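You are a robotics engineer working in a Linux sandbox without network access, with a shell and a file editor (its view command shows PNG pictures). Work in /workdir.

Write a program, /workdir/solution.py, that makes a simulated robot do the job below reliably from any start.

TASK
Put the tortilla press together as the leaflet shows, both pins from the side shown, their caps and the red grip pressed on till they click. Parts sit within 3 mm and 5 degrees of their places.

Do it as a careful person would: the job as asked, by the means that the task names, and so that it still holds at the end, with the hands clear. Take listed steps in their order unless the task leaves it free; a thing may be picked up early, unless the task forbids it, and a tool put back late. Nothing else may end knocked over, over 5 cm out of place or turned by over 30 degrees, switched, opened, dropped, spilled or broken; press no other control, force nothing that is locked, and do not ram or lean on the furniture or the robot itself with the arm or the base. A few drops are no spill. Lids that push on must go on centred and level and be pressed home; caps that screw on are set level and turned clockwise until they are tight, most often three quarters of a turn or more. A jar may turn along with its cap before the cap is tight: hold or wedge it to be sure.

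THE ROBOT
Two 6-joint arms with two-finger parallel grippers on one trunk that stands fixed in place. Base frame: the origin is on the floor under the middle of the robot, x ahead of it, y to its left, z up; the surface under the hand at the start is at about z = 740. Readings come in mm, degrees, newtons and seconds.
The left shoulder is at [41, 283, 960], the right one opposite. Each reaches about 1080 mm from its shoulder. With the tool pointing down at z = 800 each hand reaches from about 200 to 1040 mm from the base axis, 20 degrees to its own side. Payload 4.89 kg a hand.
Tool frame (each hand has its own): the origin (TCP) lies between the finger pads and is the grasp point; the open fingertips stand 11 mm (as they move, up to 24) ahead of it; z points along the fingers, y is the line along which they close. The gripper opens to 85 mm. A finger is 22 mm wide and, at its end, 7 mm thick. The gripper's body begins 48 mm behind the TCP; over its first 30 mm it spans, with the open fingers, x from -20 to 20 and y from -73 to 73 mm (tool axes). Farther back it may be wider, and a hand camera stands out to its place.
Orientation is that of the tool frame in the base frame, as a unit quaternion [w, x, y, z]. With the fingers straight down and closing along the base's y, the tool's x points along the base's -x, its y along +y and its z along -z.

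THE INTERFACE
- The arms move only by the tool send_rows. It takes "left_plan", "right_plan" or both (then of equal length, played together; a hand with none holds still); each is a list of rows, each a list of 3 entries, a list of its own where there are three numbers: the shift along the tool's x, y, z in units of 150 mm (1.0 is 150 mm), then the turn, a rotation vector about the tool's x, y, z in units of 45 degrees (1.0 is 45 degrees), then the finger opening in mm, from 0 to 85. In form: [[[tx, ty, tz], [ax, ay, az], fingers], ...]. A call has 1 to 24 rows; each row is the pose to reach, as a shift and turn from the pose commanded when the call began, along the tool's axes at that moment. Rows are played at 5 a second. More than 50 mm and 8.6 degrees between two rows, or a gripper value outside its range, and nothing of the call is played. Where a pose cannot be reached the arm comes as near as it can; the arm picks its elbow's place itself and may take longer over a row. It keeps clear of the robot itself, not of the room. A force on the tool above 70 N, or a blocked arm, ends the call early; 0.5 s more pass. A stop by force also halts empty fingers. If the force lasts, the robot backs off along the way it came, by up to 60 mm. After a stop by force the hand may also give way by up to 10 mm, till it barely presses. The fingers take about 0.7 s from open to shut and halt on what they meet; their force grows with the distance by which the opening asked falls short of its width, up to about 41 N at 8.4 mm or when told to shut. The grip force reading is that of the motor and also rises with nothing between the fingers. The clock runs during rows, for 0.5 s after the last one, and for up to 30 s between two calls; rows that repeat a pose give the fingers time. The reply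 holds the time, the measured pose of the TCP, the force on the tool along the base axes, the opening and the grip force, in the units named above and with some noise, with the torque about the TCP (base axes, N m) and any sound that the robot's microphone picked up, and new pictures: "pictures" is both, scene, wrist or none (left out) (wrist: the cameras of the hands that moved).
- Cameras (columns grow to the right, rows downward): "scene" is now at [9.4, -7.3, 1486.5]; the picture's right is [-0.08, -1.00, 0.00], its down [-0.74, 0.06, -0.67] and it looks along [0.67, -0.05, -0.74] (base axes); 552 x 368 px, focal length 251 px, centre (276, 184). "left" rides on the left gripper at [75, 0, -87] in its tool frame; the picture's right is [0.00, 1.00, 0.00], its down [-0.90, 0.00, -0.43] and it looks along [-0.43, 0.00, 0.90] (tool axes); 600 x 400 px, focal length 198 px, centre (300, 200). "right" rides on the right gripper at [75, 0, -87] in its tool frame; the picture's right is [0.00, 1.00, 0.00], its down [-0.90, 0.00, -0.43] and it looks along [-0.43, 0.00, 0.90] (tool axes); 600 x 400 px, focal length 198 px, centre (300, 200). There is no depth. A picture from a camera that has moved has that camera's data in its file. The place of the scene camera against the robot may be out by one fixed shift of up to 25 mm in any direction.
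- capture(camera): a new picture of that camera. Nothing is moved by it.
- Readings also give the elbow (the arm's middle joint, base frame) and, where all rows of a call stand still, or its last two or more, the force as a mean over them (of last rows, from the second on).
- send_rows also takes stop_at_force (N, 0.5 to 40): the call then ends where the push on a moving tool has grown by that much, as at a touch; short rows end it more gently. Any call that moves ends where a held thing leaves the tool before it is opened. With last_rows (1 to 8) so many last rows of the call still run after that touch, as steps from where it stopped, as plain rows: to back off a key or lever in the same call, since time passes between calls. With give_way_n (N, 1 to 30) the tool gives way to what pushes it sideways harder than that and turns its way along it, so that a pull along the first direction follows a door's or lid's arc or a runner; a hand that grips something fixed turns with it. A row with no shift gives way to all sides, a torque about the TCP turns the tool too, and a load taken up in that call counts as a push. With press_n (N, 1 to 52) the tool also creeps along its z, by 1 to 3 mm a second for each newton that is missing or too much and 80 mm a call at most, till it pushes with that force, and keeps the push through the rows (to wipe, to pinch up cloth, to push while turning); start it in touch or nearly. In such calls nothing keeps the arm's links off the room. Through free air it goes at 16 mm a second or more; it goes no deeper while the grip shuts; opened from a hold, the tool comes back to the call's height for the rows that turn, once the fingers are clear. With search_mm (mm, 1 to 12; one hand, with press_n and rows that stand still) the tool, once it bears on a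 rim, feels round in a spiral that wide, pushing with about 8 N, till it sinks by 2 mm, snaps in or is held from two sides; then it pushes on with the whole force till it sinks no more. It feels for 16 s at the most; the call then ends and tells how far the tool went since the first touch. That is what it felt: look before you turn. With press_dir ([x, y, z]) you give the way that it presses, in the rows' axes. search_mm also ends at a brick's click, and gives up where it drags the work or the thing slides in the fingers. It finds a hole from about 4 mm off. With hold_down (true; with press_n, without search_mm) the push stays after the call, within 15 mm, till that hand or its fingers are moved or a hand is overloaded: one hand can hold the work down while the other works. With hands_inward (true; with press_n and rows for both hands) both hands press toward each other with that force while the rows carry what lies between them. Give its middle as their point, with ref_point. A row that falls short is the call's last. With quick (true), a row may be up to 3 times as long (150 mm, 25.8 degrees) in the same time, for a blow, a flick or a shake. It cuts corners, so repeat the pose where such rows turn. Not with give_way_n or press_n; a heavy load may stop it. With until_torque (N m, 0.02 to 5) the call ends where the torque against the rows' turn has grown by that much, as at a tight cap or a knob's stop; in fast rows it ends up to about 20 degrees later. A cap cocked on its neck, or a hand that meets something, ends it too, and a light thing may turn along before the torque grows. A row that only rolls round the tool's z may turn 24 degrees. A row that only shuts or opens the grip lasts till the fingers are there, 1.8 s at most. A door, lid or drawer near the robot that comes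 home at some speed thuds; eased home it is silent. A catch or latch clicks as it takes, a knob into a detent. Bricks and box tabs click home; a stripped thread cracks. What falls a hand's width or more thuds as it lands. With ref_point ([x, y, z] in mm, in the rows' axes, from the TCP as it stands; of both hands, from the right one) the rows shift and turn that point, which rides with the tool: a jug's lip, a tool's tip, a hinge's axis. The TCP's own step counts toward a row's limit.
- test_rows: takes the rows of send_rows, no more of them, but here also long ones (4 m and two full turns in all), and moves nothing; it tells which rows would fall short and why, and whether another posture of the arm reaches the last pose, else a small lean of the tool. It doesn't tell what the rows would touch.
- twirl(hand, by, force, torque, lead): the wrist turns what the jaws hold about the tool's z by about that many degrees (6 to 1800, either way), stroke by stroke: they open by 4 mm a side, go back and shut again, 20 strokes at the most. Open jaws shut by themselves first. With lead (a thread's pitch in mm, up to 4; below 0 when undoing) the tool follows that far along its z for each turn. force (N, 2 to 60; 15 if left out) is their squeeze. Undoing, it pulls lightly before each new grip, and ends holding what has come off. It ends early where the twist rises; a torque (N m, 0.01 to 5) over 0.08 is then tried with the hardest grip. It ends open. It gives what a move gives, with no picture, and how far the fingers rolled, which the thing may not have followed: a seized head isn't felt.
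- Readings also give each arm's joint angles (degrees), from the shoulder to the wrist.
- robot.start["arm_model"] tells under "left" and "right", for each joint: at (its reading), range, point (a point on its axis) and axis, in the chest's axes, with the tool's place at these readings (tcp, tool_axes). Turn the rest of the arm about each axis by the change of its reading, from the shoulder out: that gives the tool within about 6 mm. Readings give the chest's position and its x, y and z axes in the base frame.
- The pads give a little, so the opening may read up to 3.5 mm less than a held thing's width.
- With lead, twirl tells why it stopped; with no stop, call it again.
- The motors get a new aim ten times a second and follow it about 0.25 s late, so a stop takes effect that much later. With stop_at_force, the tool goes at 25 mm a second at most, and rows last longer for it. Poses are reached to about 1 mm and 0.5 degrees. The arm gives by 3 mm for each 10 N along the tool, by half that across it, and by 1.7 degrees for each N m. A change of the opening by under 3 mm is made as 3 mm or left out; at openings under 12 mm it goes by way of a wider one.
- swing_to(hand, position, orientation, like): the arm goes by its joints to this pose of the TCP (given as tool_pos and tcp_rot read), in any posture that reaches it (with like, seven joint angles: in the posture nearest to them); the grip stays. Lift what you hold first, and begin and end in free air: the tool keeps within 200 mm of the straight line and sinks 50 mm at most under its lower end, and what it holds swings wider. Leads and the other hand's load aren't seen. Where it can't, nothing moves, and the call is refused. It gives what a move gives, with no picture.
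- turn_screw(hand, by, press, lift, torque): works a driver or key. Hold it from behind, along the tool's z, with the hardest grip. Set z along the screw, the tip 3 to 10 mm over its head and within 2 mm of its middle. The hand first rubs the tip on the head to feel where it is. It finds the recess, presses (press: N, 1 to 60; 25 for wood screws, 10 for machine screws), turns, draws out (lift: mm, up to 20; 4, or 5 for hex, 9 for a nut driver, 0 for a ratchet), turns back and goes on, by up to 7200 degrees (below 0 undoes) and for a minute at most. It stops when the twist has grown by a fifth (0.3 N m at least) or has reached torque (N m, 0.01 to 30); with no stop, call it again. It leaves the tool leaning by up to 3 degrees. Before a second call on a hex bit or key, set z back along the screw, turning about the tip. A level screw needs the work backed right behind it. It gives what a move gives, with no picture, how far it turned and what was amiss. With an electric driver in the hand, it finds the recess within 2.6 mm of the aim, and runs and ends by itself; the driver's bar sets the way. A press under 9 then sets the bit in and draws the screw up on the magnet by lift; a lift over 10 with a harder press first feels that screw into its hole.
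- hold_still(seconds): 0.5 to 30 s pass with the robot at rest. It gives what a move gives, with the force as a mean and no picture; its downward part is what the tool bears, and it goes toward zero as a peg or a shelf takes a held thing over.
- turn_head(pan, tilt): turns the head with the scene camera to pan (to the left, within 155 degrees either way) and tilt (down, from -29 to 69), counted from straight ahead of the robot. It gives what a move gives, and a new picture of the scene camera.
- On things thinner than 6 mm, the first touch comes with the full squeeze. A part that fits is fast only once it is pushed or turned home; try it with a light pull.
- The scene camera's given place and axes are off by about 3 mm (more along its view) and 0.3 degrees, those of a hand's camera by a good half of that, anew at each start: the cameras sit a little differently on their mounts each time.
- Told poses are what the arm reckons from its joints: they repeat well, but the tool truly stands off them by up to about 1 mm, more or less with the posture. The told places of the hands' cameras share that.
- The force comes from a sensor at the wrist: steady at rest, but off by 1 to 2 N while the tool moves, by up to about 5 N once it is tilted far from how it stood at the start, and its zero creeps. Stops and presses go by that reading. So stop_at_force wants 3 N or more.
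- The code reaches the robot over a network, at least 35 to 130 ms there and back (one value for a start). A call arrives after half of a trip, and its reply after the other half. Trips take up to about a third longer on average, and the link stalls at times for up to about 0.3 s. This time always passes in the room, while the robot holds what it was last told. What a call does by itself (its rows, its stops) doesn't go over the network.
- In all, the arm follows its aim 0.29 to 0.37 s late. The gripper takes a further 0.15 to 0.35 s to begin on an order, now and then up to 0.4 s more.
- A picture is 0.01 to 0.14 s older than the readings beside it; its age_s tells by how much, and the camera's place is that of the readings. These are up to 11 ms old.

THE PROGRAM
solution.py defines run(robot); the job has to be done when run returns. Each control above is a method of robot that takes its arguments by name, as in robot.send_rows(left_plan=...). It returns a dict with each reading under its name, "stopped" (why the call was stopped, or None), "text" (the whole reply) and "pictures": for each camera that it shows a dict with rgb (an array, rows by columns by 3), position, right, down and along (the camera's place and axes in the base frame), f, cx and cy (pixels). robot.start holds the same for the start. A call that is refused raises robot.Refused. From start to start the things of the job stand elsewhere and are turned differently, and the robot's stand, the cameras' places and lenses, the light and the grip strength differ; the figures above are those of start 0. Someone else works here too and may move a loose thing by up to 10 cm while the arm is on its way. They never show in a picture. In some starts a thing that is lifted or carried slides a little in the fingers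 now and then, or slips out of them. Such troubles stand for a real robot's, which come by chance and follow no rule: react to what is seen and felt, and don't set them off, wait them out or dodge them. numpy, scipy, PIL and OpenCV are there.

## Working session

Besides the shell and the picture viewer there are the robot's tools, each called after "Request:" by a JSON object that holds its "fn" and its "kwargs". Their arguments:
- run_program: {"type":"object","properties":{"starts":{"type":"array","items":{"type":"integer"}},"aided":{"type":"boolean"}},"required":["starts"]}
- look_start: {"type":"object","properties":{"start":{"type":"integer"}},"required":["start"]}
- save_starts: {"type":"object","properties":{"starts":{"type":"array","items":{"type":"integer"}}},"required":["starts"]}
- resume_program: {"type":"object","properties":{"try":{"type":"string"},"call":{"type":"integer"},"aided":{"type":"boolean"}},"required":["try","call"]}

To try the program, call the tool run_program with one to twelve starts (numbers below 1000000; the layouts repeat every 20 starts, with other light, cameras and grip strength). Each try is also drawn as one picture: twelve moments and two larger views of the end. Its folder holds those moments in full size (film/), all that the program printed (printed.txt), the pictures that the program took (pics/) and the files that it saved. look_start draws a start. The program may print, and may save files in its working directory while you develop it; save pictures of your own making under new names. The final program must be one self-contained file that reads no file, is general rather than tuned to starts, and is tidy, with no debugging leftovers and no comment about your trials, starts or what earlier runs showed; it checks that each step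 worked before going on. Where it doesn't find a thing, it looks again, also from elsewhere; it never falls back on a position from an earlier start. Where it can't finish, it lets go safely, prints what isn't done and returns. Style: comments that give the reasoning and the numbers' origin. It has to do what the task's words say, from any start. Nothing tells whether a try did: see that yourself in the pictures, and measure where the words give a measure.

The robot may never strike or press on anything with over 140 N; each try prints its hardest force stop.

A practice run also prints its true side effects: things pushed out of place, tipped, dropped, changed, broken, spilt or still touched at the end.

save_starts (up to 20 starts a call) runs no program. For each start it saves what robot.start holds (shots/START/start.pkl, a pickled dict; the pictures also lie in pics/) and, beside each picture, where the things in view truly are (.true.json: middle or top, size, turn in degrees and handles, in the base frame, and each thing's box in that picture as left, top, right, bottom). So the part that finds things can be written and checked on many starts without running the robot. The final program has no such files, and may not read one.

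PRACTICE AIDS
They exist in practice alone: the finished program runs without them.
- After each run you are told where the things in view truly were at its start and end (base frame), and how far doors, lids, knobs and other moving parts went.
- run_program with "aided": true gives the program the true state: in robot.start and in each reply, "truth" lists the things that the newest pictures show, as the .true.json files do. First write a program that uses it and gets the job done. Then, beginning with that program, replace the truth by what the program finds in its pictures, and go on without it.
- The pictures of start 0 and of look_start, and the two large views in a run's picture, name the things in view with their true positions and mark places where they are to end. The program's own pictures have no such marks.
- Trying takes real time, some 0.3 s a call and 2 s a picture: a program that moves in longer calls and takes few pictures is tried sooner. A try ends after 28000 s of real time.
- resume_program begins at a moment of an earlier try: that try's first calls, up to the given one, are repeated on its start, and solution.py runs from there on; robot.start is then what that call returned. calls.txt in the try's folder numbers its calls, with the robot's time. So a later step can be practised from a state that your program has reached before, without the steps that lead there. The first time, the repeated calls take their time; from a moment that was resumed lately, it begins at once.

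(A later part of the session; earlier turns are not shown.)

```bash
cd /workdir && ./build.sh final && cmp solution.py tmp/final_v33.py && echo same && grep -n "def press_home" -A75 src/e_job.py && grep -n "def touch_with" -A45 src/*.py
```

```text
1167 solution.py
same
573:    def press_home(self, name, backing, lean):
574-        """Push a cap or the grip on till it clicks, against the other hand at `backing` (base's frame).
575-
576-        The base alone would slide at 7 N. The arms give by 3 mm for each 10 N, so each step of 1.5 mm
577-        adds 5 N; a push fit takes 45 N at most.
578-        """
579-        part = SEATS[name][0]
580-        hand = self.hands[part.side]
581-        faces = {hand: self.base @ self.mounted[name] @ pose(part.ends[1]), hand.other: self.base @ backing}
582-        self.touch_with(faces, lean)
583-        ways = {h: -T[:3, 0] for h, T in faces.items()}
584-        starts, rest = {h: h.aim for h in ways}, {h: h.force for h in ways}
585-        for step in np.arange(1.5, 30, 1.5):
586-            if hand.clicks > self.clicks or max((rest[h] - h.force) @ way for h, way in ways.items()) > 54:
587-                break
588-            play({h: [pose(step * way) @ starts[h]] * 2 for h, way in ways.items()})
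589-        play({h: h.route([pose(-8 * way) @ starts[h]], 4) for h, way in ways.items()})
590-        if hand.clicks == self.clicks:
591-            raise Trouble(f"the {name} did not click")
592-        self.fast.update(up_to(name))
593-
594-    def centre(self, name):
595-        """The hinges have play, 2.5 degrees either way: shutting the fingers on a part sets it straight."""
596-        part, seat = SEATS[name]
597-        hand, grasp = self.hands[part.side], part.grasp
598-        if name == "plate" and "lever" in self.mounted:
599-            # The fingers stop on the lever, 2 mm short of the rib; that matters least far from the plate's eye.
600-            part, grasp = THE_LEVER, pose(45 * Y) @ grasp
601-        self.park(hand.other)
602-        self.close_on(hand, part, self.base @ seat @ grasp, room=20)
603-        self.let_go(hand)
604-
605-    def next_step(self):
606-        """The first thing in the leaflet's order that the last inspection found wanting."""
607-        def crooked(name, limit=1.5):
608-            # Half the task's 3 mm at first; then more, so that a bias of the pictures can't hold the job up.
609-            tries = self.tries[self.centre, name]
610-            return tries < 5 and self.off(name)[0] > limit + 0.5 * tries
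611-
612-        for leaf in ("plate", "lever"):
613-            pin, cap = f"{leaf}'s pin", f"{leaf}'s cap"
614-            if cap not in self.fast:
615-                # The pin's tip draws an eye into line from 2.2 mm off; otherwise the eye is laid anew.
616-                if pin not in self.mounted and (self.jammed == pin or (self.off(leaf) > (6, 2.2)).any()):
617-                    return self.lay_in, leaf
618-                if cap in self.mounted:
619-                    return self.press_home, cap, SEATS[pin][1] @ pose(17 * X), 50
620-                if self.off(pin)[0] > 10:
621-                    return self.slide_on, pin, "base", 55, 8
622-                return self.slide_on, cap, pin, 11, 3
623-            if self.handled == cap and crooked(leaf):
624-                return self.centre, leaf
625-        if "grip" not in self.mounted:
626-            return self.slide_on, "grip", "lever", 50, 25
627-        if "grip" not in self.fast:
628-            return self.press_home, "grip", pose((0, 115, 48), 90 * Z), 15
629-        if crooked("plate", 2.5):
630-            return self.centre, "plate"
631-        return (self.centre, "grip") if crooked("grip") else None
632-
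633-    def work(self):
634-        """Carry on with the job from whatever state it is in."""
635-        for hand in self.hands.values():
636-            if not hand.calibrated:
637-                self.calibrate(hand)
638-        self.survey()
639-        if self.base is None or not (self.placed or self.mounted):
640-            self.find_base()
641-        if not self.placed:
642-            self.place_base()
643-            if "lever's pin" in self.mounted:       # dragging by the lever leaves it aslant
644-                self.centre("lever")
645-            self.survey()
646-        while True:
647-            self.inspect(self.hands[SEATS[self.handled or "plate"][0].side])
648-            step = self.next_step()
src/e_job.py:524:    def touch_with(self, faces, lean):
src/e_job.py-525-        """Bring each hand's shut fingertips up against the origin of its frame, along that frame's -x.
src/e_job.py-526-
src/e_job.py-527-        No hand touches before all are in place: a loose part that a finger bears on is easily jolted off.
src/e_job.py-528-        """
src/e_job.py-529-        for hand, T in faces.items():
src/e_job.py-530-            self.travel(hand, pusher(T @ pose(15 * X), lean), 0)
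src/e_job.py-531-        for hand, T in faces.items():
src/e_job.py-532-            hand.move(pusher(T, lean), touch=4)
src/e_job.py-533-
src/e_job.py-534-    def slide_on(self, name, guide, way, short):
src/e_job.py-535-        """Slide a pin, a cap or the grip along its axis to its seat on the part `guide`.
src/e_job.py-536-
src/e_job.py-537-        It engages `way` mm before its seat, and is on if it gets to within `short` mm of it. The other
src/e_job.py-538-        hand watches from the side; under a cap it backs the pin's head as well.
src/e_job.py-539-        """
src/e_job.py-540-        (part, seat), begun = SEATS[name], name in self.mounted
src/e_job.py-541-        target = self.base @ seat
src/e_job.py-542-        hand = self.take(name)
src/e_job.py-543-
src/e_job.py-544-        def tool(*place, turn=0):
src/e_job.py-545-            return target @ pose(place, turn * Z) @ inv(hand.held)
src/e_job.py-546-
src/e_job.py-547-        if begun:
src/e_job.py-548-            hand.move(tool(way + 5, 0, 0), step=8)
src/e_job.py-549-        # The pin is shown to the watching hand aslant and clear of the fork, so that any sag shows.
src/e_job.py-550-        place, turn = ((way + 30, 0, 10), 50) if part is THE_PIN else ((way + 16, 0, 0), 0)
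src/e_job.py-551-        self.travel(hand, tool(*place, turn=turn))
src/e_job.py-552-        if part is THE_PIN:
src/e_job.py-553-            self.travel(hand.other, pusher(target @ pose(-72 * X, 180 * Z), 50), 0)
src/e_job.py-554-        elif part is THE_CAP:
src/e_job.py-555-            self.touch_with({hand.other: self.base @ SEATS[guide][1] @ pose(17 * X)}, 50)
src/e_job.py-556-        else:
src/e_job.py-557-            self.travel(hand.other, pusher(target @ pose((10, -75, 0), -90 * Z), 50), 0)
src/e_job.py-558-        watching = hand.other.aim
src/e_job.py-559-        # A part finds its way in from 2 mm off, but the grip from only 1 mm too low.
src/e_job.py-560-        for y, z in ((0, 0.3), (0, 1.8), (1.8, 0.3), (-1.8, 0.3), (0, -1.5)):
src/e_job.py-561-            guided = self.sight(hand, watched=True)[guide].T
src/e_job.py-562-            target = level(guided @ (inv(SEATS[guide][1]) if guide in SEATS else np.eye(4)) @ seat)
src/e_job.py-563-            if part is THE_PIN:     # the pin's hand would meet the watching one with its camera
src/e_job.py-564-                hand.other.move(watching @ pose(-110 * Z))
src/e_job.py-565-            hand.move(tool(place[0], y, z), tool(way + 5, y, z), step=15)
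src/e_job.py-566-            if hand.feel(tool(0, y, z)) < short:
src/e_job.py-567-                return self.let_go(hand)
src/e_job.py-568-            hand.move(tool(place[0], y, z), tool(*place, turn=turn), step=8)
src/e_job.py-569-            hand.other.move(watching)
```

```bash
cd /workdir && cat solution.py | sed -n 1,420p
```

```text
"""Put the tortilla press together: plate, pin and cap at the low fork; lever, pin and cap at the tall one; grip.

Both hands' cameras picture the table, and the parts are found by fitting their outlines to those pictures.
The base is first slid to where one hand can work from each side of it. Each part is measured again while it
is in the fingers, is fed in by feel, and what clicks is pressed on against the other hand. After every step
the whole press is inspected, and the next step is the first one that the inspection finds wanting; so
what has slipped, been moved or not gone home is simply done again.
"""

import collections
import contextlib
import copy
import itertools

import cv2
import numpy as np
from scipy import ndimage
from scipy.spatial import ConvexHull
from scipy.spatial.transform import Rotation

X, Y, Z = np.eye(3)
inv, norm = np.linalg.inv, np.linalg.norm


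# ------------------------------------------------------------------ poses
# A pose is a 4 x 4 matrix. Lengths are in mm, angles in degrees, forces in N.

def pose(shift=(0, 0, 0), turn=(0, 0, 0)):
    """The pose with this shift and this rotation vector."""
    T = np.eye(4)
    T[:3, :3] = Rotation.from_rotvec(turn, degrees=True).as_matrix()
    T[:3, 3] = shift
    return T


def twist(T):
    """The shift and the rotation vector of a pose, as six numbers."""
    return np.r_[T[:3, 3], Rotation.from_matrix(T[:3, :3]).as_rotvec(degrees=True)]


def carry(T, points):
    """Points given in the frame T, in the frame that T is given in."""
    return np.asarray(points, float) @ T[:3, :3].T + T[:3, 3]


def raised(T, by):
    return pose(by * Z) @ T


def heading(T):
    """The compass direction of a frame's x axis."""
    return np.degrees(np.arctan2(T[1, 0], T[0, 0]))


def wrap(angle):
    return (angle + 180) % 360 - 180


def flat(T, z):
    """A frame set level at this height."""
    return pose((T[0, 3], T[1, 3], z), heading(T) * Z)


def level(T):
    """A frame rolled about its x axis till its y axis is level: round parts fit in any roll."""
    return T @ pose(turn=-np.degrees(np.arctan2(T[2, 1], T[2, 2])) * X)


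def upright(position, camera_side=180):
    """A tool with its fingers down; its camera stands out in this compass direction."""
    return pose(position, camera_side * Z) @ pose(turn=180 * X)


def ramp(value, zero, one):
    return np.clip((value - zero) / (one - zero), 0, 1)


# ------------------------------------------------------------------ shapes
# Sizes were measured on close pictures of the parts and with the fingers.

def box(x0, x1, y0, y1, z0, z1):
    return np.array(list(itertools.product((x0, x1), (y0, y1), (z0, z1))), float)


def turned(axis, *rings, at=(0, 0, 0), sides=24):
    """The corners of a round (or six-sided) piece, from its (place along the axis, radius)."""
    a = np.linspace(0, 2 * np.pi, sides, endpoint=False)[:, None]
    circle = np.cos(a) * np.roll(axis, 1) + np.sin(a) * np.roll(axis, 2)
    return np.vstack([place * axis + radius * circle for place, radius in rings]) + at


def lug(x0, x1, y, z):
    """One cheek of a fork: a post with a round top about the pin's hole."""
    return np.vstack([turned(X, (x0, 11), (x1, 11), at=(0, y, z)), box(x0, x1, y - 11, y + 11, 20, z)])


class Shape:
    """A thing of one colour, made of convex pieces that are given by their corners; the main one comes first."""

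    def __init__(self, colour, *pieces):
        self.colour, self.pieces, self.corners = colour, pieces, np.vstack(pieces)
        self.faces = [np.unique(ConvexHull(p).equations.round(6), axis=0) for p in pieces]

    def hit(self, eye, rays):
        """At which multiple of each ray from the eye it meets the shape (inf: nowhere)."""
        first = np.full(len(rays), np.inf)
        for faces in self.faces:
            slope = rays @ faces[:, :3].T + 1e-12
            t = -(faces[:, :3] @ eye + faces[:, 3]) / slope
            enter, leave = np.where(slope < 0, t, 0).max(1), np.where(slope > 0, t, np.inf).min(1)
            first = np.where(enter < leave, np.minimum(first, enter), first)
        return first


# The base's frame lies on the table under the disc's middle, with y toward the tall fork.
# The leaflet has both pins go in from its +x side.
LOW, TALL = np.array([0, -99, 33.]), np.array([0, 101, 57.])    # the forks' holes
BASE = Shape("black", turned(Z, (18, 83), (23, 83), sides=64), box(-22, 22, -114, 116, 18, 23),
             *[lug(x, x + 10, *hole[1:]) for x in (-22, 12) for hole in (LOW, TALL)],
             box(-12, 12, -113, -110, 20, 31), box(-12, 12, 111, 115, 20, 55), box(-12, 12, 89, 112, 20, 47))
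# The plate's frame lies under its disc's middle, with the eye toward -y.
PLATE = Shape("grey", turned(Z, (0, 83), (3.5, 83), sides=64),
              np.array([[x, y, z] for x in (-6, 6) for y, z in
                        ((-92, 3), (-92, 14), (-20, 27), (60, 27), (82, 10), (82, 3))]),
              turned(X, (-11, 10), (11, 10), at=(0, -99, 10)))
# The lever's frame lies in its eye, with the bar and the spigot toward -y. Its flanks mirror what is
# round it, so only the top of the bar (16 by 14 mm) and of the spigot (12 mm thick) show as grey.
LEVER = Shape("grey", box(-7.1, 7.1, -164.5, -7, 5, 7), turned(X, (-10.7, 9.8), (10.7, 9.8)),
              turned(Y, (-214, 4), (-213, 5), (-164.5, 5), at=(0, 0, 1)))
# Pin, cap and grip lie along x, with the head or the closed end toward +x. The pin's frame lies
# under its head, the others' in their middle.
PIN = Shape("brass", turned(X, (0, 9.24), (15, 9.24), (17, 7.5), sides=6), turned(X, (-55, 1.5), (-53, 2.9), (0, 2.9)))
CAP = Shape("black", turned(X, (-8.5, 9.24), (6.5, 9.24), (8.5, 7.3), sides=6))
CAP_ON_END = Shape("black", turned(Z, (1, 9.24), (16, 9.24), sides=6), turned(Z, (0, 7.3), (17, 7.3), sides=6))
GRIP = Shape("red", turned(X, (-35, 13.3), (32, 13.3), (35, 10), sides=6))


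def fingertip(gap):
    """How far the fingertips stand ahead of the TCP: 11 mm open, 24 mm shut, on the links' arc."""
    return np.sqrt(57 ** 2 - (gap / 2 - 6) ** 2) - 33


def pads(gap, near=11):
    tip = fingertip(gap)
    return [box(-11, near, s * gap / 2, s * (gap / 2 + 7.5), tip - 37, tip) for s in (-1, 1)]


def linkage(gap):
    """Generous bounds on the gripper behind its pads, with the camera: they hide what lies behind."""
    tip, g = fingertip(gap), gap / 2
    return [np.vstack([box(-11, 11, s * (g + 3), s * (g + 13), tip - 9, tip - 8),
                       box(-15, 15, s * (g + 1), s * (g + 24), tip - 50, tip - 35)]) for s in (-1, 1)] + [
        np.vstack([box(-20, 20, s * (g - 1), s * (g + 27), tip - 50, tip - 42),
                   box(-20, 20, s * 5, s * 73, -80, -60)]) for s in (-1, 1)] + [
        np.vstack([box(-21, 21, -40, 40, -50, -48), box(-40, 40, -45, 45, -250, -85)]),
        box(40, 100, -25, 25, -135, -100)]


# ------------------------------------------------------------------ seeing

class Body:
    """A shape at a pose. A fit may move it by about `play` (shifts and turns in its own axes),
    and moves it along with the body that it is `on`."""

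    def __init__(self, shape, T, play=None, on=None):
        self.shape, self.T, self.play, self.on = shape, T, play, on
        self.found = self.match = 0     # how many points of its outline the last fit found, and what share


class View:
    """A picture from the camera pose T, with the bodies (grippers) that stood in it.

    Light and colour cast differ, so colours are judged against the table's in the same picture:
    by the log ratios red/green and blue/green, which shadows leave alone, and by log brightness.
    The limits lie between the values measured on the table (0, 0, 0), on bare metal (0.3, 0.45, 0.3),
    wood (0.75, -0.4, 0.1), brass (0.8, -1.2, 0.1), the grip (2.7, 0.1, -1.3) and black (0.3, 0.5, -2.4).
    """

    def __init__(self, picture, T, hiders=(), play=None):
        self.T, self.hiders, self.play, self.on = T, list(hiders), play, None
        self.f, self.centre = picture["f"], np.array([picture["cx"], picture["cy"]]) - 0.5
        self.size = np.array(picture["rgb"].shape[1::-1])
        light = (picture["rgb"].astype("f4") / 255) ** 2.2 + 0.002
        red, green, blue = np.log(light).transpose(2, 0, 1)
        greenness = 2 * green - red - blue
        lit = green > np.percentile(green, 35)
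        table = lit & (green - red > np.percentile((green - red)[lit], 75) - 0.1) & (greenness > 0.3)
        self.light = light / np.median(light[table] if table.any() else light[lit], 0)
        red, green, blue = np.log(self.light).transpose(2, 0, 1)
        a, b, level = red - green, blue - green, (red + green + blue) / 3
        self.colours = {
            "black": ramp(level, -0.4, -3.0) * ramp(a, 1.6, 1.0),
            "grey": ramp(b, 0.05, 0.35) * ramp(level, -1.9, -1.0) * ramp(a, 1.2, 0.8),
            "brass": ramp(b, -0.45, -1.1) * ramp(a, 2.2, 1.7),
            "red": ramp(a, 1.2, 2.2),
            "any": 1 - ramp(np.hypot(a, b), 0.4, 0.15) * ramp(level, -1.9, -1.1)}

    def pixels(self, points):
        """Where points given in the camera's axes show."""
        return self.centre + self.f * points[..., :2] / np.maximum(points[..., 2:], 1e-3)

    def depth(self, body, pixels):
        """The depth at which each pixel meets a body."""
        T = inv(body.T) @ self.T
        rays = np.c_[(pixels - self.centre) / self.f, np.ones(len(pixels))]
        return body.shape.hit(T[:3, 3], rays @ T[:3, :3].T)

    def nearest(self, bodies, pixels, colour):
        """The depth at which each pixel first meets one of the bodies, and whether that has this colour."""
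        depths = np.array([np.full(len(pixels), np.inf)] + [self.depth(body, pixels) for body in bodies])
        return depths.min(0), np.array([False] + [body.shape.colour == colour for body in bodies])[depths.argmin(0)]

    def outline(self, body, others):
        """Points (in the body's axes) on the part of its outline that must show, and their outward normals."""
        T, points, normals = inv(self.T) @ body.T, [np.zeros((0, 3))], [np.zeros((0, 2))]
        for piece in body.shape.pieces:
            corners = carry(T, piece)
            if corners[:, 2].min() < 15:
                continue
            ring = ConvexHull(self.pixels(corners)).vertices
            ring = np.r_[ring, ring[0]]
            sides = np.diff(self.pixels(corners[ring]), axis=0)
            ends = np.r_[0, np.cumsum(norm(sides, axis=1))]
            s = np.arange(0.7, ends[-1], max(1.5, ends[-1] / 400))
            side = sides[np.searchsorted(ends, s) - 1]
            points.append(np.stack([np.interp(s, ends, c) for c in piece[ring].T], 1))
            normals.append(side[:, ::-1] * (1, -1) / norm(side, axis=1)[:, None])
        points, normals = np.vstack(points), np.vstack(normals)
        seen = carry(T, points)
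        pixels = self.pixels(seen)
        shows = ((pixels > 4) & (pixels < self.size - 5)).all(1)
        points, normals, pixels, depth = points[shows], normals[shows], pixels[shows], seen[shows, 2]
        # An edge is lost behind a nearer thing, and in front of one of its own colour.
        others = [other for other in [*others, *self.hiders] if other is not body]
        behind, alike = self.nearest([body, *others], pixels + 2 * normals, body.shape.colour)
        shows = (~alike & (behind >= depth) & np.isinf(self.depth(body, pixels + 0.2 * normals))
                 & (self.nearest(others, pixels - 1.5 * normals, None)[0] >= depth - 3))
        return points[shows], normals[shows]

    def edges(self, colour, pixels, normals, reach):
        """How far out along each normal this colour ends (within `reach` pixels), and how clearly (0 to 1)."""
        steps = np.arange(-reach - 2, reach + 2.1, 0.5)
        lines = pixels[:, None] + steps[:, None] * normals[:, None]
        share = sample(self.colours[colour], lines)
        fall = (share[:, :-8] + share[:, 2:-6] - share[:, 6:-2] - share[:, 8:]) / 2
        best = (fall * np.exp(-(steps[4:-4] / reach) ** 2 / 2)).argmax(1)
        offset, clear = steps[4 + best], fall[np.arange(len(best)), best]
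        # Blur mixes light, so the true edge lies half way between the light inside and outside. That
        # is judged along the direction in colour space that shading of either side disturbs least.
        near = np.linspace(-2.5, 2.5, 21)
        light = sample(self.light, pixels[:, None] + (offset[:, None] + near)[..., None] * normals[:, None])
        inner, outer = light[:, :3].mean(1), light[:, -3:].mean(1)
        spread = sum(c[:, :, None] * c[:, None] + 0.01 * (c ** 2).sum(1)[:, None, None] * np.eye(3)
                     for c in (inner, outer)) + 1e-6 * np.eye(3)
        way = np.linalg.solve(spread, (inner - outer)[..., None])
        inside = ((light - outer[:, None]) @ way)[..., 0] / ((inner - outer)[:, None] @ way + 1e-9)[..., 0]
        return offset + 0.25 * (ramp(inside, 0.3, 0.7).sum(1) - len(near) / 2), clear

    def chart(self, colour, xs, ys, z, known):
        """How far each cell of a level grid has this colour; nan where a gripper hides it, or a known body of it."""
        coarse = np.mgrid[0:self.size[1] + 1:4, 0:self.size[0] + 1:4][::-1].transpose(1, 2, 0)
        hidden = (np.isfinite(self.nearest(self.hiders, coarse.reshape(-1, 2), None)[0])
                  | self.nearest(known, coarse.reshape(-1, 2), colour)[1])
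        cells = np.stack(np.meshgrid(xs, ys, [z], indexing="ij"), -1)[:, :, 0]
        pixels = np.clip(self.pixels(carry(inv(self.T), cells)), -9, 9999)
        shows = ((pixels > 0) & (pixels < self.size - 1)).all(-1)
        shows &= sample(hidden.reshape(coarse.shape[:2]).astype("f4"), pixels / 4) < 0.2
        return np.where(shows, sample(self.colours[colour], pixels), np.nan)

    def search(self, shape, rest, around, radius, known):
        """Where a shape, lying as in the pose `rest` but for a turn and a shift, may be: [(score, pose)].

        The score is the share of its colour within its outline less that in a band round it. Paper in
        the band counts against it too, which rules out the parts that are printed on the leaflet.
        """
        corners = carry(rest, shape.corners)
        middle = np.r_[(corners.max(0) + corners.min(0))[:2] / 2, np.median(corners[:, 2])]
        span, eye = norm(corners - middle, axis=1).max(), self.T[:3, 3]
        spot = np.r_[around[:2], middle[2]]
        cell = max(span / 50, 0.8 * norm(spot - eye) / self.f)
        half, band = int(1.2 * span / cell) + 8, np.ones((7, 7))
        grid = cell * np.arange(-int(radius / cell) - half, int(radius / cell) + half + 1)
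        own, paper = (np.nan_to_num(self.chart(colour, spot[0] + grid, spot[1] + grid, spot[2], known), nan=unseen)
                      for colour, unseen in ((shape.colour, 0.5), ("grey", 0)))
        poses, scores = [], []
        for turn in np.linspace(0, 360, int(np.clip(0.8 * span, 24, 90)), endpoint=False):
            poses.append(pose(spot, turn * Z) @ pose(-middle) @ rest)
            inside = np.zeros((2 * half + 1,) * 2, "u1")
            for piece in shape.pieces:
                rays = carry(poses[-1], piece) - eye
                shadow = (eye + rays * (spot[2] - eye[2]) / np.minimum(rays[:, 2:], -20) - spot)[:, 1::-1]
                cv2.fillConvexPoly(inside, cv2.convexHull(np.int32(np.rint(shadow / cell + half))), 1)
            ring = cv2.dilate(inside, band) - inside
            inside, ring = (np.float32(m / max(m.sum(), 1)) for m in (inside, ring))
            scores.append(cv2.matchTemplate(own, inside - ring, cv2.TM_CCORR)
                          - cv2.matchTemplate(paper, ring, cv2.TM_CCORR))
        best, turns = np.max(scores, 0), np.argmax(scores, 0)
        peaks = np.argwhere((best > 0.15) & (best == ndimage.maximum_filter(best, int(1.5 * span / cell))))
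        found = [(best[i, j], pose((grid[i + half], grid[j + half], 0)) @ poses[turns[i, j]]) for i, j in peaks]
        return sorted(found, key=lambda f: -f[0])[:4]


def sample(image, pixels):
    return cv2.remap(image, pixels.astype("f4"), None, cv2.INTER_LINEAR)


def fit(bodies, views, reach=8, scenery=()):
    """Move the bodies and views that have play till the outlines lie on the pictures' edges.

    Gauss-Newton steps with a shrinking search along the outline; edges that disagree lose their weight.
    The scenery is made of bodies that only hide things.
    Blur and mirroring swell or shrink an outline by some tenths of a pixel. That is an unknown of its
    own for each body in each view, or it would be mistaken for a change of distance.
    """
    free = [thing for thing in [*bodies, *views] if thing.play is not None]
    slot = {id(thing): slice(6 * i, 6 * i + 6) for i, thing in enumerate(free)}
    expected = {id(thing): thing.T for thing in free}
    pairs = list(itertools.product(views, enumerate(bodies)))
    play = np.concatenate([thing.play for thing in free] + [np.full(len(pairs), 0.4)]) + 1e-3
    # Neighbouring points on an edge err alike, so each one counts as good to only 1.5 pixels.
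    stiffness, shift = (1.5 / play) ** 2, np.zeros(len(play))
    for reach in (reach, reach, 0.6 * reach, 3, 2, 2):
        shift[6 * len(free):] = 0
        rows, misses, weights, owners = [np.zeros((0, len(shift)))], [[]], [[]], [[]]
        for swell, (view, (number, body)) in enumerate(pairs, 6 * len(free)):
            points, normals = view.outline(body, [*bodies, *scenery])
            if len(points) == 0:
                continue
            seen = carry(inv(view.T) @ body.T, points)
            miss, clear = view.edges(body.shape.colour, view.pixels(seen), normals, reach)
            # Pixels along the normal for each mm that the point moves in the camera's axes.
            slope = view.f / seen[:, 2:] * np.c_[normals, -(normals * seen[:, :2]).sum(1) / seen[:, 2]]
            row = np.zeros((len(points), len(shift)))
            row[:, swell] = 1
            for thing, sign in ((body, 1), (body.on, 1), (view, -1)):
                if id(thing) in slot:
                    T = inv(thing.T) @ view.T
                    pull = sign * slope @ T[:3, :3].T
                    row[:, slot[id(thing)]] = np.c_[pull, np.radians(np.cross(carry(T, seen), pull))]
            rows.append(row)
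            misses.append(miss)
            weights.append(ramp(clear, 0.12, 0.4))
            owners.append(np.full(len(points), number))
        rows, misses, weights, owners = (np.concatenate(c) for c in (rows, misses, weights, owners))
        step = np.zeros(len(shift))
        for scale in (reach, reach / 2, reach / 4, reach / 4):
            w = weights / (1 + ((misses - rows @ step) / scale) ** 2) ** 2
            step = np.linalg.solve((rows.T * w) @ rows + np.diag(stiffness), rows.T @ (w * misses) - stiffness * shift)
        shift += step
        for thing in free:
            change = shift[slot[id(thing)]]
            thing.T = expected[id(thing)] @ pose(change[:3], change[3:])
            if id(thing.on) in slot:
                thing.T = thing.on.T @ inv(expected[id(thing.on)]) @ thing.T
    found = weights / (1 + ((misses - rows @ step) / 0.7) ** 4)
    for number, body in enumerate(bodies):
        body.found = found[owners == number].sum()
        body.match = body.found / max((owners == number).sum(), 12)


# ------------------------------------------------------------------ moving

class Trouble(Exception):
    """A step did not go as it should; it may be tried again."""


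class Hand:
    """One arm with its gripper and its camera."""

    def __init__(self, robot, side):
        self.robot, self.side, self.other = robot, side, None
        self.outward = 1 if side == "left" else -1
        self.shoulder = np.array([60, 420 * self.outward])      # the first joint's axis, from arm_model
        self.read(robot.start)
        self.aim, self.opening = self.T, 85     # what was last asked of it
        self.part = self.held = None            # what it holds, and its pose in the tool's frame
        self.clicks = 0
        picture, camera = robot.start["pictures"][side], np.eye(4)
        axes = np.transpose([picture[k] for k in ("right", "down", "along")])
        camera[:3] = np.c_[Rotation.from_matrix(axes).as_matrix(), picture["position"]]
        self.mount, self.calibrated = inv(self.T) @ camera, False

    def read(self, reply):
        self.T = pose(reply[self.side + "_tool_pos"])
        self.T[:3, :3] = Rotation.from_quat(np.roll(reply[self.side + "_tcp_rot"], -1)).as_matrix()
        self.force, self.gap = np.array(reply[self.side + "_ft_force"]), reply[self.side + "_finger_gap"]

    def gripper(self):
        return Body(Shape("black", *pads(self.gap), *linkage(self.gap)), self.T)

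    def picture(self):
        return self.robot.capture(camera=self.side)["pictures"][self.side]

    def look(self, play=None):
        return View(self.picture(), self.T @ self.mount, [self.gripper(), self.other.gripper()], play)

    def find_mount(self):
        """How the camera sits on its mount (some 2 mm off), from where the open pads show: (match, pose)."""
        view = View(self.picture(), self.mount, [Body(Shape("any", *linkage(self.gap)), np.eye(4))],
                    play=(3, 3, 3, 0.15, 0.15, 0.15))
        # The pads' rounded corners show as if they ended at x = 8.5.
        body = Body(Shape("any", *pads(self.gap, near=8.5)), np.eye(4))
        fit([body], [view])
        return body.match, view.T

    def arm(self, T):
        """The arm's compass direction and its stretch for a tool pose (from arm_model: the wrist lies
        242 mm behind the TCP and 134 mm inward of the arm's plane)."""
        x, y = carry(T, -242 * Z)[:2] - self.shoulder
        stretch = np.hypot(x, y)
        return np.degrees(np.arctan2(y, x) + self.outward * np.arcsin(min(134 / stretch, 1))), stretch

    def wrist(self, T):
        """The last joint's turn from the middle of its range of 175 degrees either way."""
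        return wrap(heading(T) - 180 - self.arm(T)[0])

    def route(self, goals, step):
        """Poses through the goals, close enough for rows; the wrist never turns through its stop."""
        poses = [self.aim]
        for goal in goals:
```

```bash
cd /workdir && cat solution.py | sed -n 420,800p
```

```text
        for goal in goals:
            start = poses[-1]
            spin = self.wrist(goal) - self.wrist(start) + self.arm(goal)[0] - self.arm(start)[0]
            lean = twist(inv(pose(turn=spin * Z) @ start) @ goal)[3:]
            shift = goal[:3, 3] - start[:3, 3]
            count = int(max(norm(shift) / step, (abs(spin) + norm(lean)) / 8)) + 1
            for t in np.arange(1, count + 1) / count:
                poses.append(pose(turn=t * spin * Z) @ start @ pose(turn=t * lean))
                poses[-1][:3, 3] = start[:3, 3] + t * shift
        return poses[1:] + poses[-1:]

    def move(self, *goals, step=40, touch=None):
        """Go through the goals. With `touch` (N) go slowly, and tell if the force grew by that much."""
        stopped = play({self: self.route(goals, 8 if touch else step)}, touch)
        if not stopped:
            miss = twist(inv(self.aim) @ self.T)
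            if norm(miss[:3]) > 6 or norm(miss[3:]) > 4:
                self.aim = self.T       # a pose that is out of reach does not become the commanded one
                raise Trouble(f"the {self.side} hand did not get where it should")
            # After a stop the commanded pose is known only roughly; each reading at rest narrows it down.
            self.aim = self.aim @ pose(0.4 * miss[:3], 0.4 * miss[3:])
        return stopped

    def feel(self, goal):
        """Go straight to a goal in short steps, giving way sideways. Tells how far short of it that ends.

        A chamfer that guides a part in pushes back with up to 7 N, and at 7 N the base begins to slide.
        So the hand waits at that force, and gives up only if yielding sideways doesn't free the part.
        The arm itself gives by 0.15 mm for each newton sideways; the reading is good to 1.5 N.
        """
        shift = goal[:3, 3] - self.aim[:3, 3]
        way, rest, left, give, strained = shift / norm(shift), self.force, norm(shift), np.zeros(3), 0
        while True:
            against = (rest - self.force) @ way
            strained = strained + 1 if against > 4.5 else 0
            if strained > 4 or left == 0 and against <= 4.5:
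                return (goal - self.T)[:3, 3] @ way
            aside = self.force - rest + against * way
            give += 0.25 * aside * (1 - 1.5 / max(norm(aside), 1.5))
            if against < 6.5:
                left = max(left - 2.5, 0)
            play({self: [pose(give - left * way) @ goal] * 4})

    def grip(self, opening):
        self.opening, self.part = opening, None
        play({self: [self.aim] * 4})


def play(paths, touch=None):
    """Send the hands along their poses together. Tells whether a touch ended it."""
    length = max(map(len, paths.values()))
    paths = {hand: path + path[-1:] * (length - len(path)) for hand, path in paths.items()}
    first = next(iter(paths))
    for begin in range(0, length, 24):
        request = {"stop_at_force": touch} if touch else {}
        for hand, path in paths.items():
            twists = [twist(inv(hand.aim) @ T) for T in path[begin:begin + 24]]
            request[hand.side + "_plan"] = [[list(t[:3] / 150), list(t[3:] / 45), hand.opening] for t in twists]
        try:
            reply = first.robot.send_rows(**request)
        except first.robot.Refused as refusal:
            raise Trouble(f"a move was refused: {refusal}")
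        for hand in (first, first.other):
            hand.read(reply)
            hand.clicks += any(line.startswith("heard") and ("snap" in line or "click" in line)
                               for line in reply["text"].splitlines())
        for hand, path in paths.items():
            hand.aim = hand.T if reply["stopped"] else path[:begin + 24][-1]
        for hand in (first, first.other):
            if hand.part and hand.gap < hand.part.widths[0] - 2:
                name, hand.part = hand.part.name, None
                raise Trouble(f"the {name} slipped out of the fingers")
        if reply["stopped"]:
            if touch and "as much as was asked" in reply["stopped"]:
                return True
            raise Trouble(reply["stopped"])
    return False


# ------------------------------------------------------------------ the parts

class Part:
    """A kind of part.

    axis:   its length, in its frame; the six-sided parts lie along x.
    grasp:  the tool's pose on it; `side` tells the hand, and `widths` the least and most finger gap on it.
    rests:  how it may lie, over the table and but for a turn about the vertical.
    turns:  the turns about the vertical that a rough look can't tell apart.
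    play:   how far it may shift and turn on its seat.
    """

    def __init__(self, name, shape, axis, side, grasp, widths, rests, turns=(0, 180), play=(2, 1, 0.6, 15, 1.5, 1.5)):
        self.name, self.shape, self.axis, self.side, self.grasp = name, shape, axis, side, grasp
        self.widths, self.rests, self.turns, self.play = widths, rests, turns, play
        self.six_sided = axis is X
        self.middle = (shape.pieces[0].min(0) + shape.pieces[0].max(0)) / 2
        self.ends = axis * (shape.corners.min(0), shape.corners.max(0))


# With the TCP 18 mm over a part's axis the fingertips end 6 mm under it, clear of what it lies on.
# The pin is held well back on its head, so that the fingers don't meet the fork before it is home.
# The lever lies on its board (22 mm) and the pins on their rest (15 mm), or else on the table.
THE_BASE = Part("base", BASE, Y, None, None, (44, 44), [pose()])
THE_PLATE = Part("plate", PLATE, Y, "left", upright((0, 0, 31), 270), (12, 12), [pose(), pose(23 * Z)],
                 turns=(0,), play=(1, 1, 0.2, 0, 0, 1.5))
THE_LEVER = Part("lever", LEVER, Y, "right", upright((0, -87, 18), 90), (14, 16), [pose(22 * Z), pose(10 * Z, X)],
                 play=(1, 1, 0.2, 0.1, 0, 2))
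THE_PIN = Part("pin", PIN, X, "right", upright((12, 0, 18), 180), (16, 18.5), [pose(15 * Z), pose(8 * Z, -5 * Y)])
THE_CAP = Part("cap", CAP, X, "left", upright((5, 0, 17.5), 0), (16, 18.5), [pose(8 * Z)], range(0, 360, 45))
THE_CAP_ON_END = Part("cap", CAP_ON_END, Z, "left", upright((0, -5, 26), 270), (16, 18.5), [pose()], (0, 20, 40))
THE_GRIP = Part("grip", GRIP, X, "right", upright((5, 0, 18), 0), (23, 26.6), [pose(11.5 * Z)])

# In the leaflet's order: each part with its seat in the base's frame.
SEATS = {"plate": (THE_PLATE, pose(23 * Z)),
         "plate's pin": (THE_PIN, pose(LOW + 22 * X)),
         "plate's cap": (THE_CAP, pose(LOW - 31 * X, 180 * Z)),
         "lever": (THE_LEVER, pose(TALL)),
         "lever's pin": (THE_PIN, pose(TALL + 22 * X)),
         "lever's cap": (THE_CAP, pose(TALL - 31 * X, 180 * Z)),
         "grip": (THE_GRIP, pose(TALL - 200 * Y, -90 * Z))}

TABLE = 740         # the table's height, as the task tells it
CRUISE = 115        # the TCP over the table on the way: what it holds then clears the tall fork (68 mm)
SHAKE = (0.3, 0.3, 0.3, 0.05, 0.05, 0.05)       # the play of one hand's pictures against each other


def up_to(name):
    """The parts' names in the leaflet's order, as far as this one."""
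    return list(SEATS)[:list(SEATS).index(name) + 1] if name else []


def elbow_room(base, point):
    """How far a point lies outside the disc and the circles round the forks; those are widened by the pins,
    and the tall one's also by the spread of the fingers' links at its height."""
    local = carry(inv(base), point)[:2]
    return min(norm(local - middle[:2]) - radius for middle, radius in ((0 * Z, 83), (LOW, 45), (TALL, 65)))


def pusher(T, lean):
    """The tool that pushes with its shut fingertips on the origin of T, along T's -x.

    It leans back, out of the other hand's way; its camera is then on top and looks along the push.
    """
    return T @ pose(turn=lean * Y) @ upright((0, 0, 0), 180) @ pose((-9.5, 0, -22.5))


# ------------------------------------------------------------------ the job

class Job:
    def __init__(self, robot):
        self.left, self.right = Hand(robot, "left"), Hand(robot, "right")
        self.left.other, self.right.other = self.right, self.left
        self.hands = {"left": self.left, "right": self.right}
        self.base = None        # the base's pose as last seen
        self.placed = False     # whether it stands where it can be worked on
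        self.mounted = {}       # by name: where a part was last seen on the press, in the base's frame
        self.fast = set()       # the names of the parts that a click has fastened
        self.handled = None     # the name of the part that was last taken
        self.jammed = None      # the same, if that part would not go on
        self.clicks = 0         # the clicks that had been heard by then
        self.source = None      # where that part first lay
        self.lost = set()       # the kinds of parts of which one has gone astray
        self.visited = []       # where parts were sought
        self.stray = None       # a place that the press has to make room at
        self.closeups = []      # the newest pictures of the press
        self.overview, self.emptied = [], []        # pictures of the table, and places in them that are bare by now
        self.tries = collections.Counter()

    # ---- getting about

    def travel(self, hand, goal, opening=None):
        """Go to a goal, over all that stands on the table unless the goal is close by. The way down is felt."""
        hand.opening = hand.opening if opening is None else opening
        close, now = norm((goal - hand.aim)[:2, 3]) < 20, hand.aim[2, 3]
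        height = max(min(now, TABLE + CRUISE) if close else TABLE + CRUISE, goal[2, 3])
        hand.move(raised(hand.aim, max(height - now, 0)), raised(goal, height - goal[2, 3]))
        if height > goal[2, 3] and hand.move(goal, touch=8):
            raise Trouble(f"the {hand.side} hand met something on its way down")

    def park(self, hand):
        self.travel(hand, upright((480, 340 * hand.outward, TABLE + 200)))

    def look_down(self, hand, point, camera_side=180):
        """A picture from 150 mm over a point, or from as near as the arm gets without a full stretch."""
        out = point[:2] - hand.shoulder
        place = hand.shoulder + out * min(860 / norm(out), 1)
        self.travel(hand, upright((*place, TABLE + 150), camera_side), 85)
        return hand.look()

    def close_on(self, hand, part, tool, room):
        """Come down on a part with this much room beside each finger, and shut them on it."""
        self.travel(hand, tool @ pose(-30 * Z), part.widths[1] + 2 * room)
        # A touch up to 12 mm early may be the board that the part has come to lie on.
        if hand.move(tool, touch=5) and hand.T[2, 3] - tool[2, 3] > 12:
            raise Trouble(f"the fingers met something at the {part.name}")
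        hand.grip(0)
        if not part.widths[0] - 2 < hand.gap < part.widths[1] + 2:
            raise Trouble(f"the fingers missed the {part.name}")

    def let_go(self, hand):
        hand.grip(min(hand.gap + 12, 85))
        hand.move(raised(hand.aim, 30), step=15)

    def recover(self):
        """Lay what is held back where it came from, open the fingers and lift the hands."""
        for hand, _ in itertools.product(self.hands.values(), range(2)):    # twice, in case of a stop
            with contextlib.suppress(Trouble):
                if hand.part:
                    tool = self.source @ inv(hand.held)
                    with contextlib.suppress(Trouble):      # then it is set down where the hand is
                        self.travel(hand, raised(tool, 25))
                    hand.move(raised(hand.aim, tool[2, 3] - 12 - hand.aim[2, 3]), touch=4)
                if hand.opening == 0 and hand.gap > 5:
                    self.let_go(hand)
                self.park(hand)

    # ---- looking

    def calibrate(self, hand):
        """Calibrate a camera, with the pads in front of bare table."""
        results = []
        for x, y, side in ((380, 200, 180), (380, 330, 180), (420, 250, 180 + 90 * hand.outward)):
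            self.travel(hand, upright((x, y * hand.outward, TABLE + 130), side), 85)
            results.append(hand.find_mount())
            if results[-1][0] > 0.7:
                break
        match, mount = max(results, key=lambda r: r[0])
        if match < 0.3:
            raise Trouble(f"the {hand.side} camera does not show its fingers")
        hand.mount, hand.calibrated = mount, True

    def survey(self):
        """Picture the whole table from above the leaflet's top (265 mm), each time from other places."""
        x, y = ((0, 0), (-20, 60), (10, -40))[self.tries["survey"] % 3]
        self.tries["survey"] += 1
        self.overview, self.emptied = [], []
        for ahead in (470, 650, 830):
            for hand in self.hands.values():
                self.travel(hand, upright((ahead + x, (210 + y) * hand.outward, TABLE + 290)), 85)
            self.overview += [hand.look() for hand in self.hands.values()]

    def press(self, slack=1.5):
        """The base and what is on it, as bodies by name."""
        if self.base is None:
            return {}
        base = Body(BASE, self.base, (slack, slack, 0.6, 0.1, 0.1, slack / 2))
        return {"base": base} | {name: Body(SEATS[name][0].shape, self.base @ T, SEATS[name][0].play, base)
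                                 for name, T in self.mounted.items()}

    def covers(self, points):
        """Whether the press stands over any of these points."""
        eye = points.mean(0) + 2000 * Z
        return any((body.shape.hit(carry(inv(body.T), eye), (points - eye) @ body.T[:3, :3]) < 1).any()
                   for body in self.press().values())

    def refine(self, part, guess, views, turns):
        """The best fit of a part near a guess, out of its ways of resting and these turns about its middle.

        One that went astray may also lie aslant on something else; it takes several views to tell that.
        """
        def best(starts, play, reach):
            bodies = [Body(part.shape, T, play) for T in starts]
            for body in bodies:
                fit([body], [copy.copy(view) for view in views], reach, self.press().values())
                if self.covers(carry(raised(body.T, 5), [part.middle])):    # there it could not have been seen
                    body.found = body.match = 0
            return max(bodies, key=lambda b: b.found)

        middle, starts = carry(guess, part.middle), []
        for rest, turn in itertools.product(part.rests, turns):
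            T = pose(TABLE * Z, (heading(guess) + turn) * Z) @ rest
            # Along the line of sight the outline stays where it is.
            ray, shift = middle - views[0].T[:3, 3], middle - carry(T, part.middle)
            starts.append(pose(shift - ray * shift[2] / ray[2]) @ T)
        resting = best(starts, (8, 8, 0.5, 0.1, 0.1, 15), 6)
        if part not in self.lost or len(views) == 1:
            return resting
        play = 10 * np.r_[1, 1, 1, 1 - part.axis * (part is not THE_PLATE)]     # a bar's roll doesn't show
        aslant = best([guess], play, 12)
        aslant = best([aslant.T @ pose(part.middle, turn * Z) @ pose(-part.middle) for turn in turns], play, 12)
        return aslant if aslant.found > 1.15 * resting.found else resting

    def recognise(self, part, views, around, radius, visited=()):
        """The likeliest pose of a loose part, or None, with its merit (search score and match, up to 2).

        A place counts for less with each visit, so that something that looks alike can't hold the search up.
        """
        guesses, found = [], [(0, None)]
        lifts = (15, 30, 45) if part in self.lost and len(views) > 1 else ()
        for rest in part.rests + [raised(part.rests[0], lift) for lift in lifts]:
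            guesses += views[0].search(part.shape, raised(rest, TABLE), around, radius, self.press().values())
        for score, T in sorted(guesses, key=lambda g: -g[0])[:6]:
            middle = carry(T, part.middle)
            gone = views[0] in self.overview and any(norm(middle - place) < 25 for place in self.emptied)
            if not gone and self.hands[part.side or "left"].arm(upright(middle))[1] < 1100:
                body = self.refine(part, T, views, part.turns)
                if score + body.match > 0.65 and body.match > 0.2:
                    visits = sum(norm(middle - place) < 40 for place in visited)
                    found.append(((score + body.match) / (1 + visits / 3), body.T))
        return max(found, key=lambda f: f[0])

    def spot(self, part):
        """Roughly where a loose part lies, by the overview; one that went astray may also lie on the press."""
        found = [self.recognise(part, [view], view.T[:3, 3] + 130 * X, 330, self.visited) for view in self.overview]
        if part in self.lost and self.base is not None:
            found.append(self.recognise(part, self.closeups, self.base[:3, 3], 130, self.visited))
        _, T = max(found, key=lambda f: f[0])
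        if T is None:
            raise Trouble(f"no {part.name} is in sight")
        return T

    def find(self, hand, part):
        """Exactly where a loose part lies: from two places above it, and then from just over its grasp."""
        around = carry(self.spot(part), part.middle)
        views = [self.look_down(hand, around + y * hand.outward * Y) for y in (60, -20)][::-1]
        _, T = self.recognise(part, views, around, 110)
        self.visited.append(around)
        if T is not None and part in self.lost:
            T = self.refine(part, T, views, range(0, 360, 12)).T
        for _ in range(3):
            if T is None:
                break
            self.travel(hand, self.tool_on(hand, T @ self.grasp_for(part, T)[0]) @ pose(-45 * Z), 60)
            views.append(hand.look(SHAKE))
            body = self.refine(part, T, views, [turn for turn in part.turns if turn % 90 == 0])
            if part is THE_CAP:
                standing = self.refine(THE_CAP_ON_END, pose(T[:3, 3]), views, THE_CAP_ON_END.turns)
                if standing.match > body.match:
                    self.tip_over(hand, standing.T[:3, 3])
                    raise Trouble("the cap stood on its end")
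            # If it was moved in the meantime, the older pictures still fit but the newest doesn't.
            still = Body(part.shape, body.T, (1, 1, 0.3, 0.1, 0.1, 1))
            fit([still], [copy.copy(views[-1])], 3, self.press().values())
            change, T = twist(inv(T) @ body.T), body.T
            if min(body.match, still.match) < 0.3:
                break
            if norm(change[:3]) < 8 and norm(change[3:]) < 20:
                return T
        raise Trouble(f"the {part.name} is not where it was")

    def tip_over(self, hand, place):
        """Set a standing cap down at a slant of 62 degrees; it falls onto its side from 47 on."""
        self.close_on(hand, THE_CAP_ON_END, pose(place) @ THE_CAP_ON_END.grasp, room=8)
        slanted = pose(place + 8.5 * Z, -62 * X) @ pose(-8.5 * Z) @ THE_CAP_ON_END.grasp
        hand.move(raised(hand.aim, 50), raised(slanted, 50))
        hand.move(slanted, touch=3)
        self.let_go(hand)

    def inspect(self, hand):
        """Look down on both forks and fit the press, with all the parts up to the one last handled."""
        self.park(hand.other)
        views = self.closeups = []
        for y in (15, 135):
            self.travel(hand, self.base @ upright((0, y, CRUISE + 10), 270), 85)
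            views.append(hand.look(SHAKE))
        self.mounted, last, fits = {name: SEATS[name][1] for name in up_to(self.handled)}, self.handled, []
        # A pin or the grip may have been left part way on. The lever may lie aslant in its fork; when the
        # press is being dragged by it, it is the rest that lags behind.
        outs = (0, 15, 30) if last and last not in self.fast and SEATS[last][0] in (THE_PIN, THE_GRIP) else (0,)
        for slant, out in itertools.product((0, 3, -3, 6, -6) if "lever" in self.mounted else (0,), outs):
            bodies, swing = self.press(slack=8), self.base @ pose(TALL, slant * Z) @ pose(-TALL) @ inv(self.base)
            for name, body in bodies.items():
                body.T = body.T @ pose(out * X * (name == last))
                if (name in ("lever", "grip")) == self.placed:
                    body.T = swing @ body.T
            fit(list(bodies.values()), [copy.copy(view) for view in views], 14)
            fits.append(bodies)
            if all(body.match > 0.6 for body in bodies.values() if body.on):
                break
        bodies = max(fits, key=lambda f: sum(body.match for body in f.values()))
        base = bodies.pop("base")
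        if base.match < 0.3:
            self.base = None
            raise Trouble("the base is not where it was")
        self.base = flat(base.T, TABLE)
        # The base's bare disc passes for up to half of the plate's outline.
        self.mounted = {name: flat(inv(base.T) @ body.T, SEATS[name][1][2, 3]) for name, body in bodies.items()
                        if name in self.fast or body.match > (0.6 if name == "plate" else 0.3)}

    def off(self, name):
        """By how much a part's ends are off their places: the most along the base's x, and along its y."""
```

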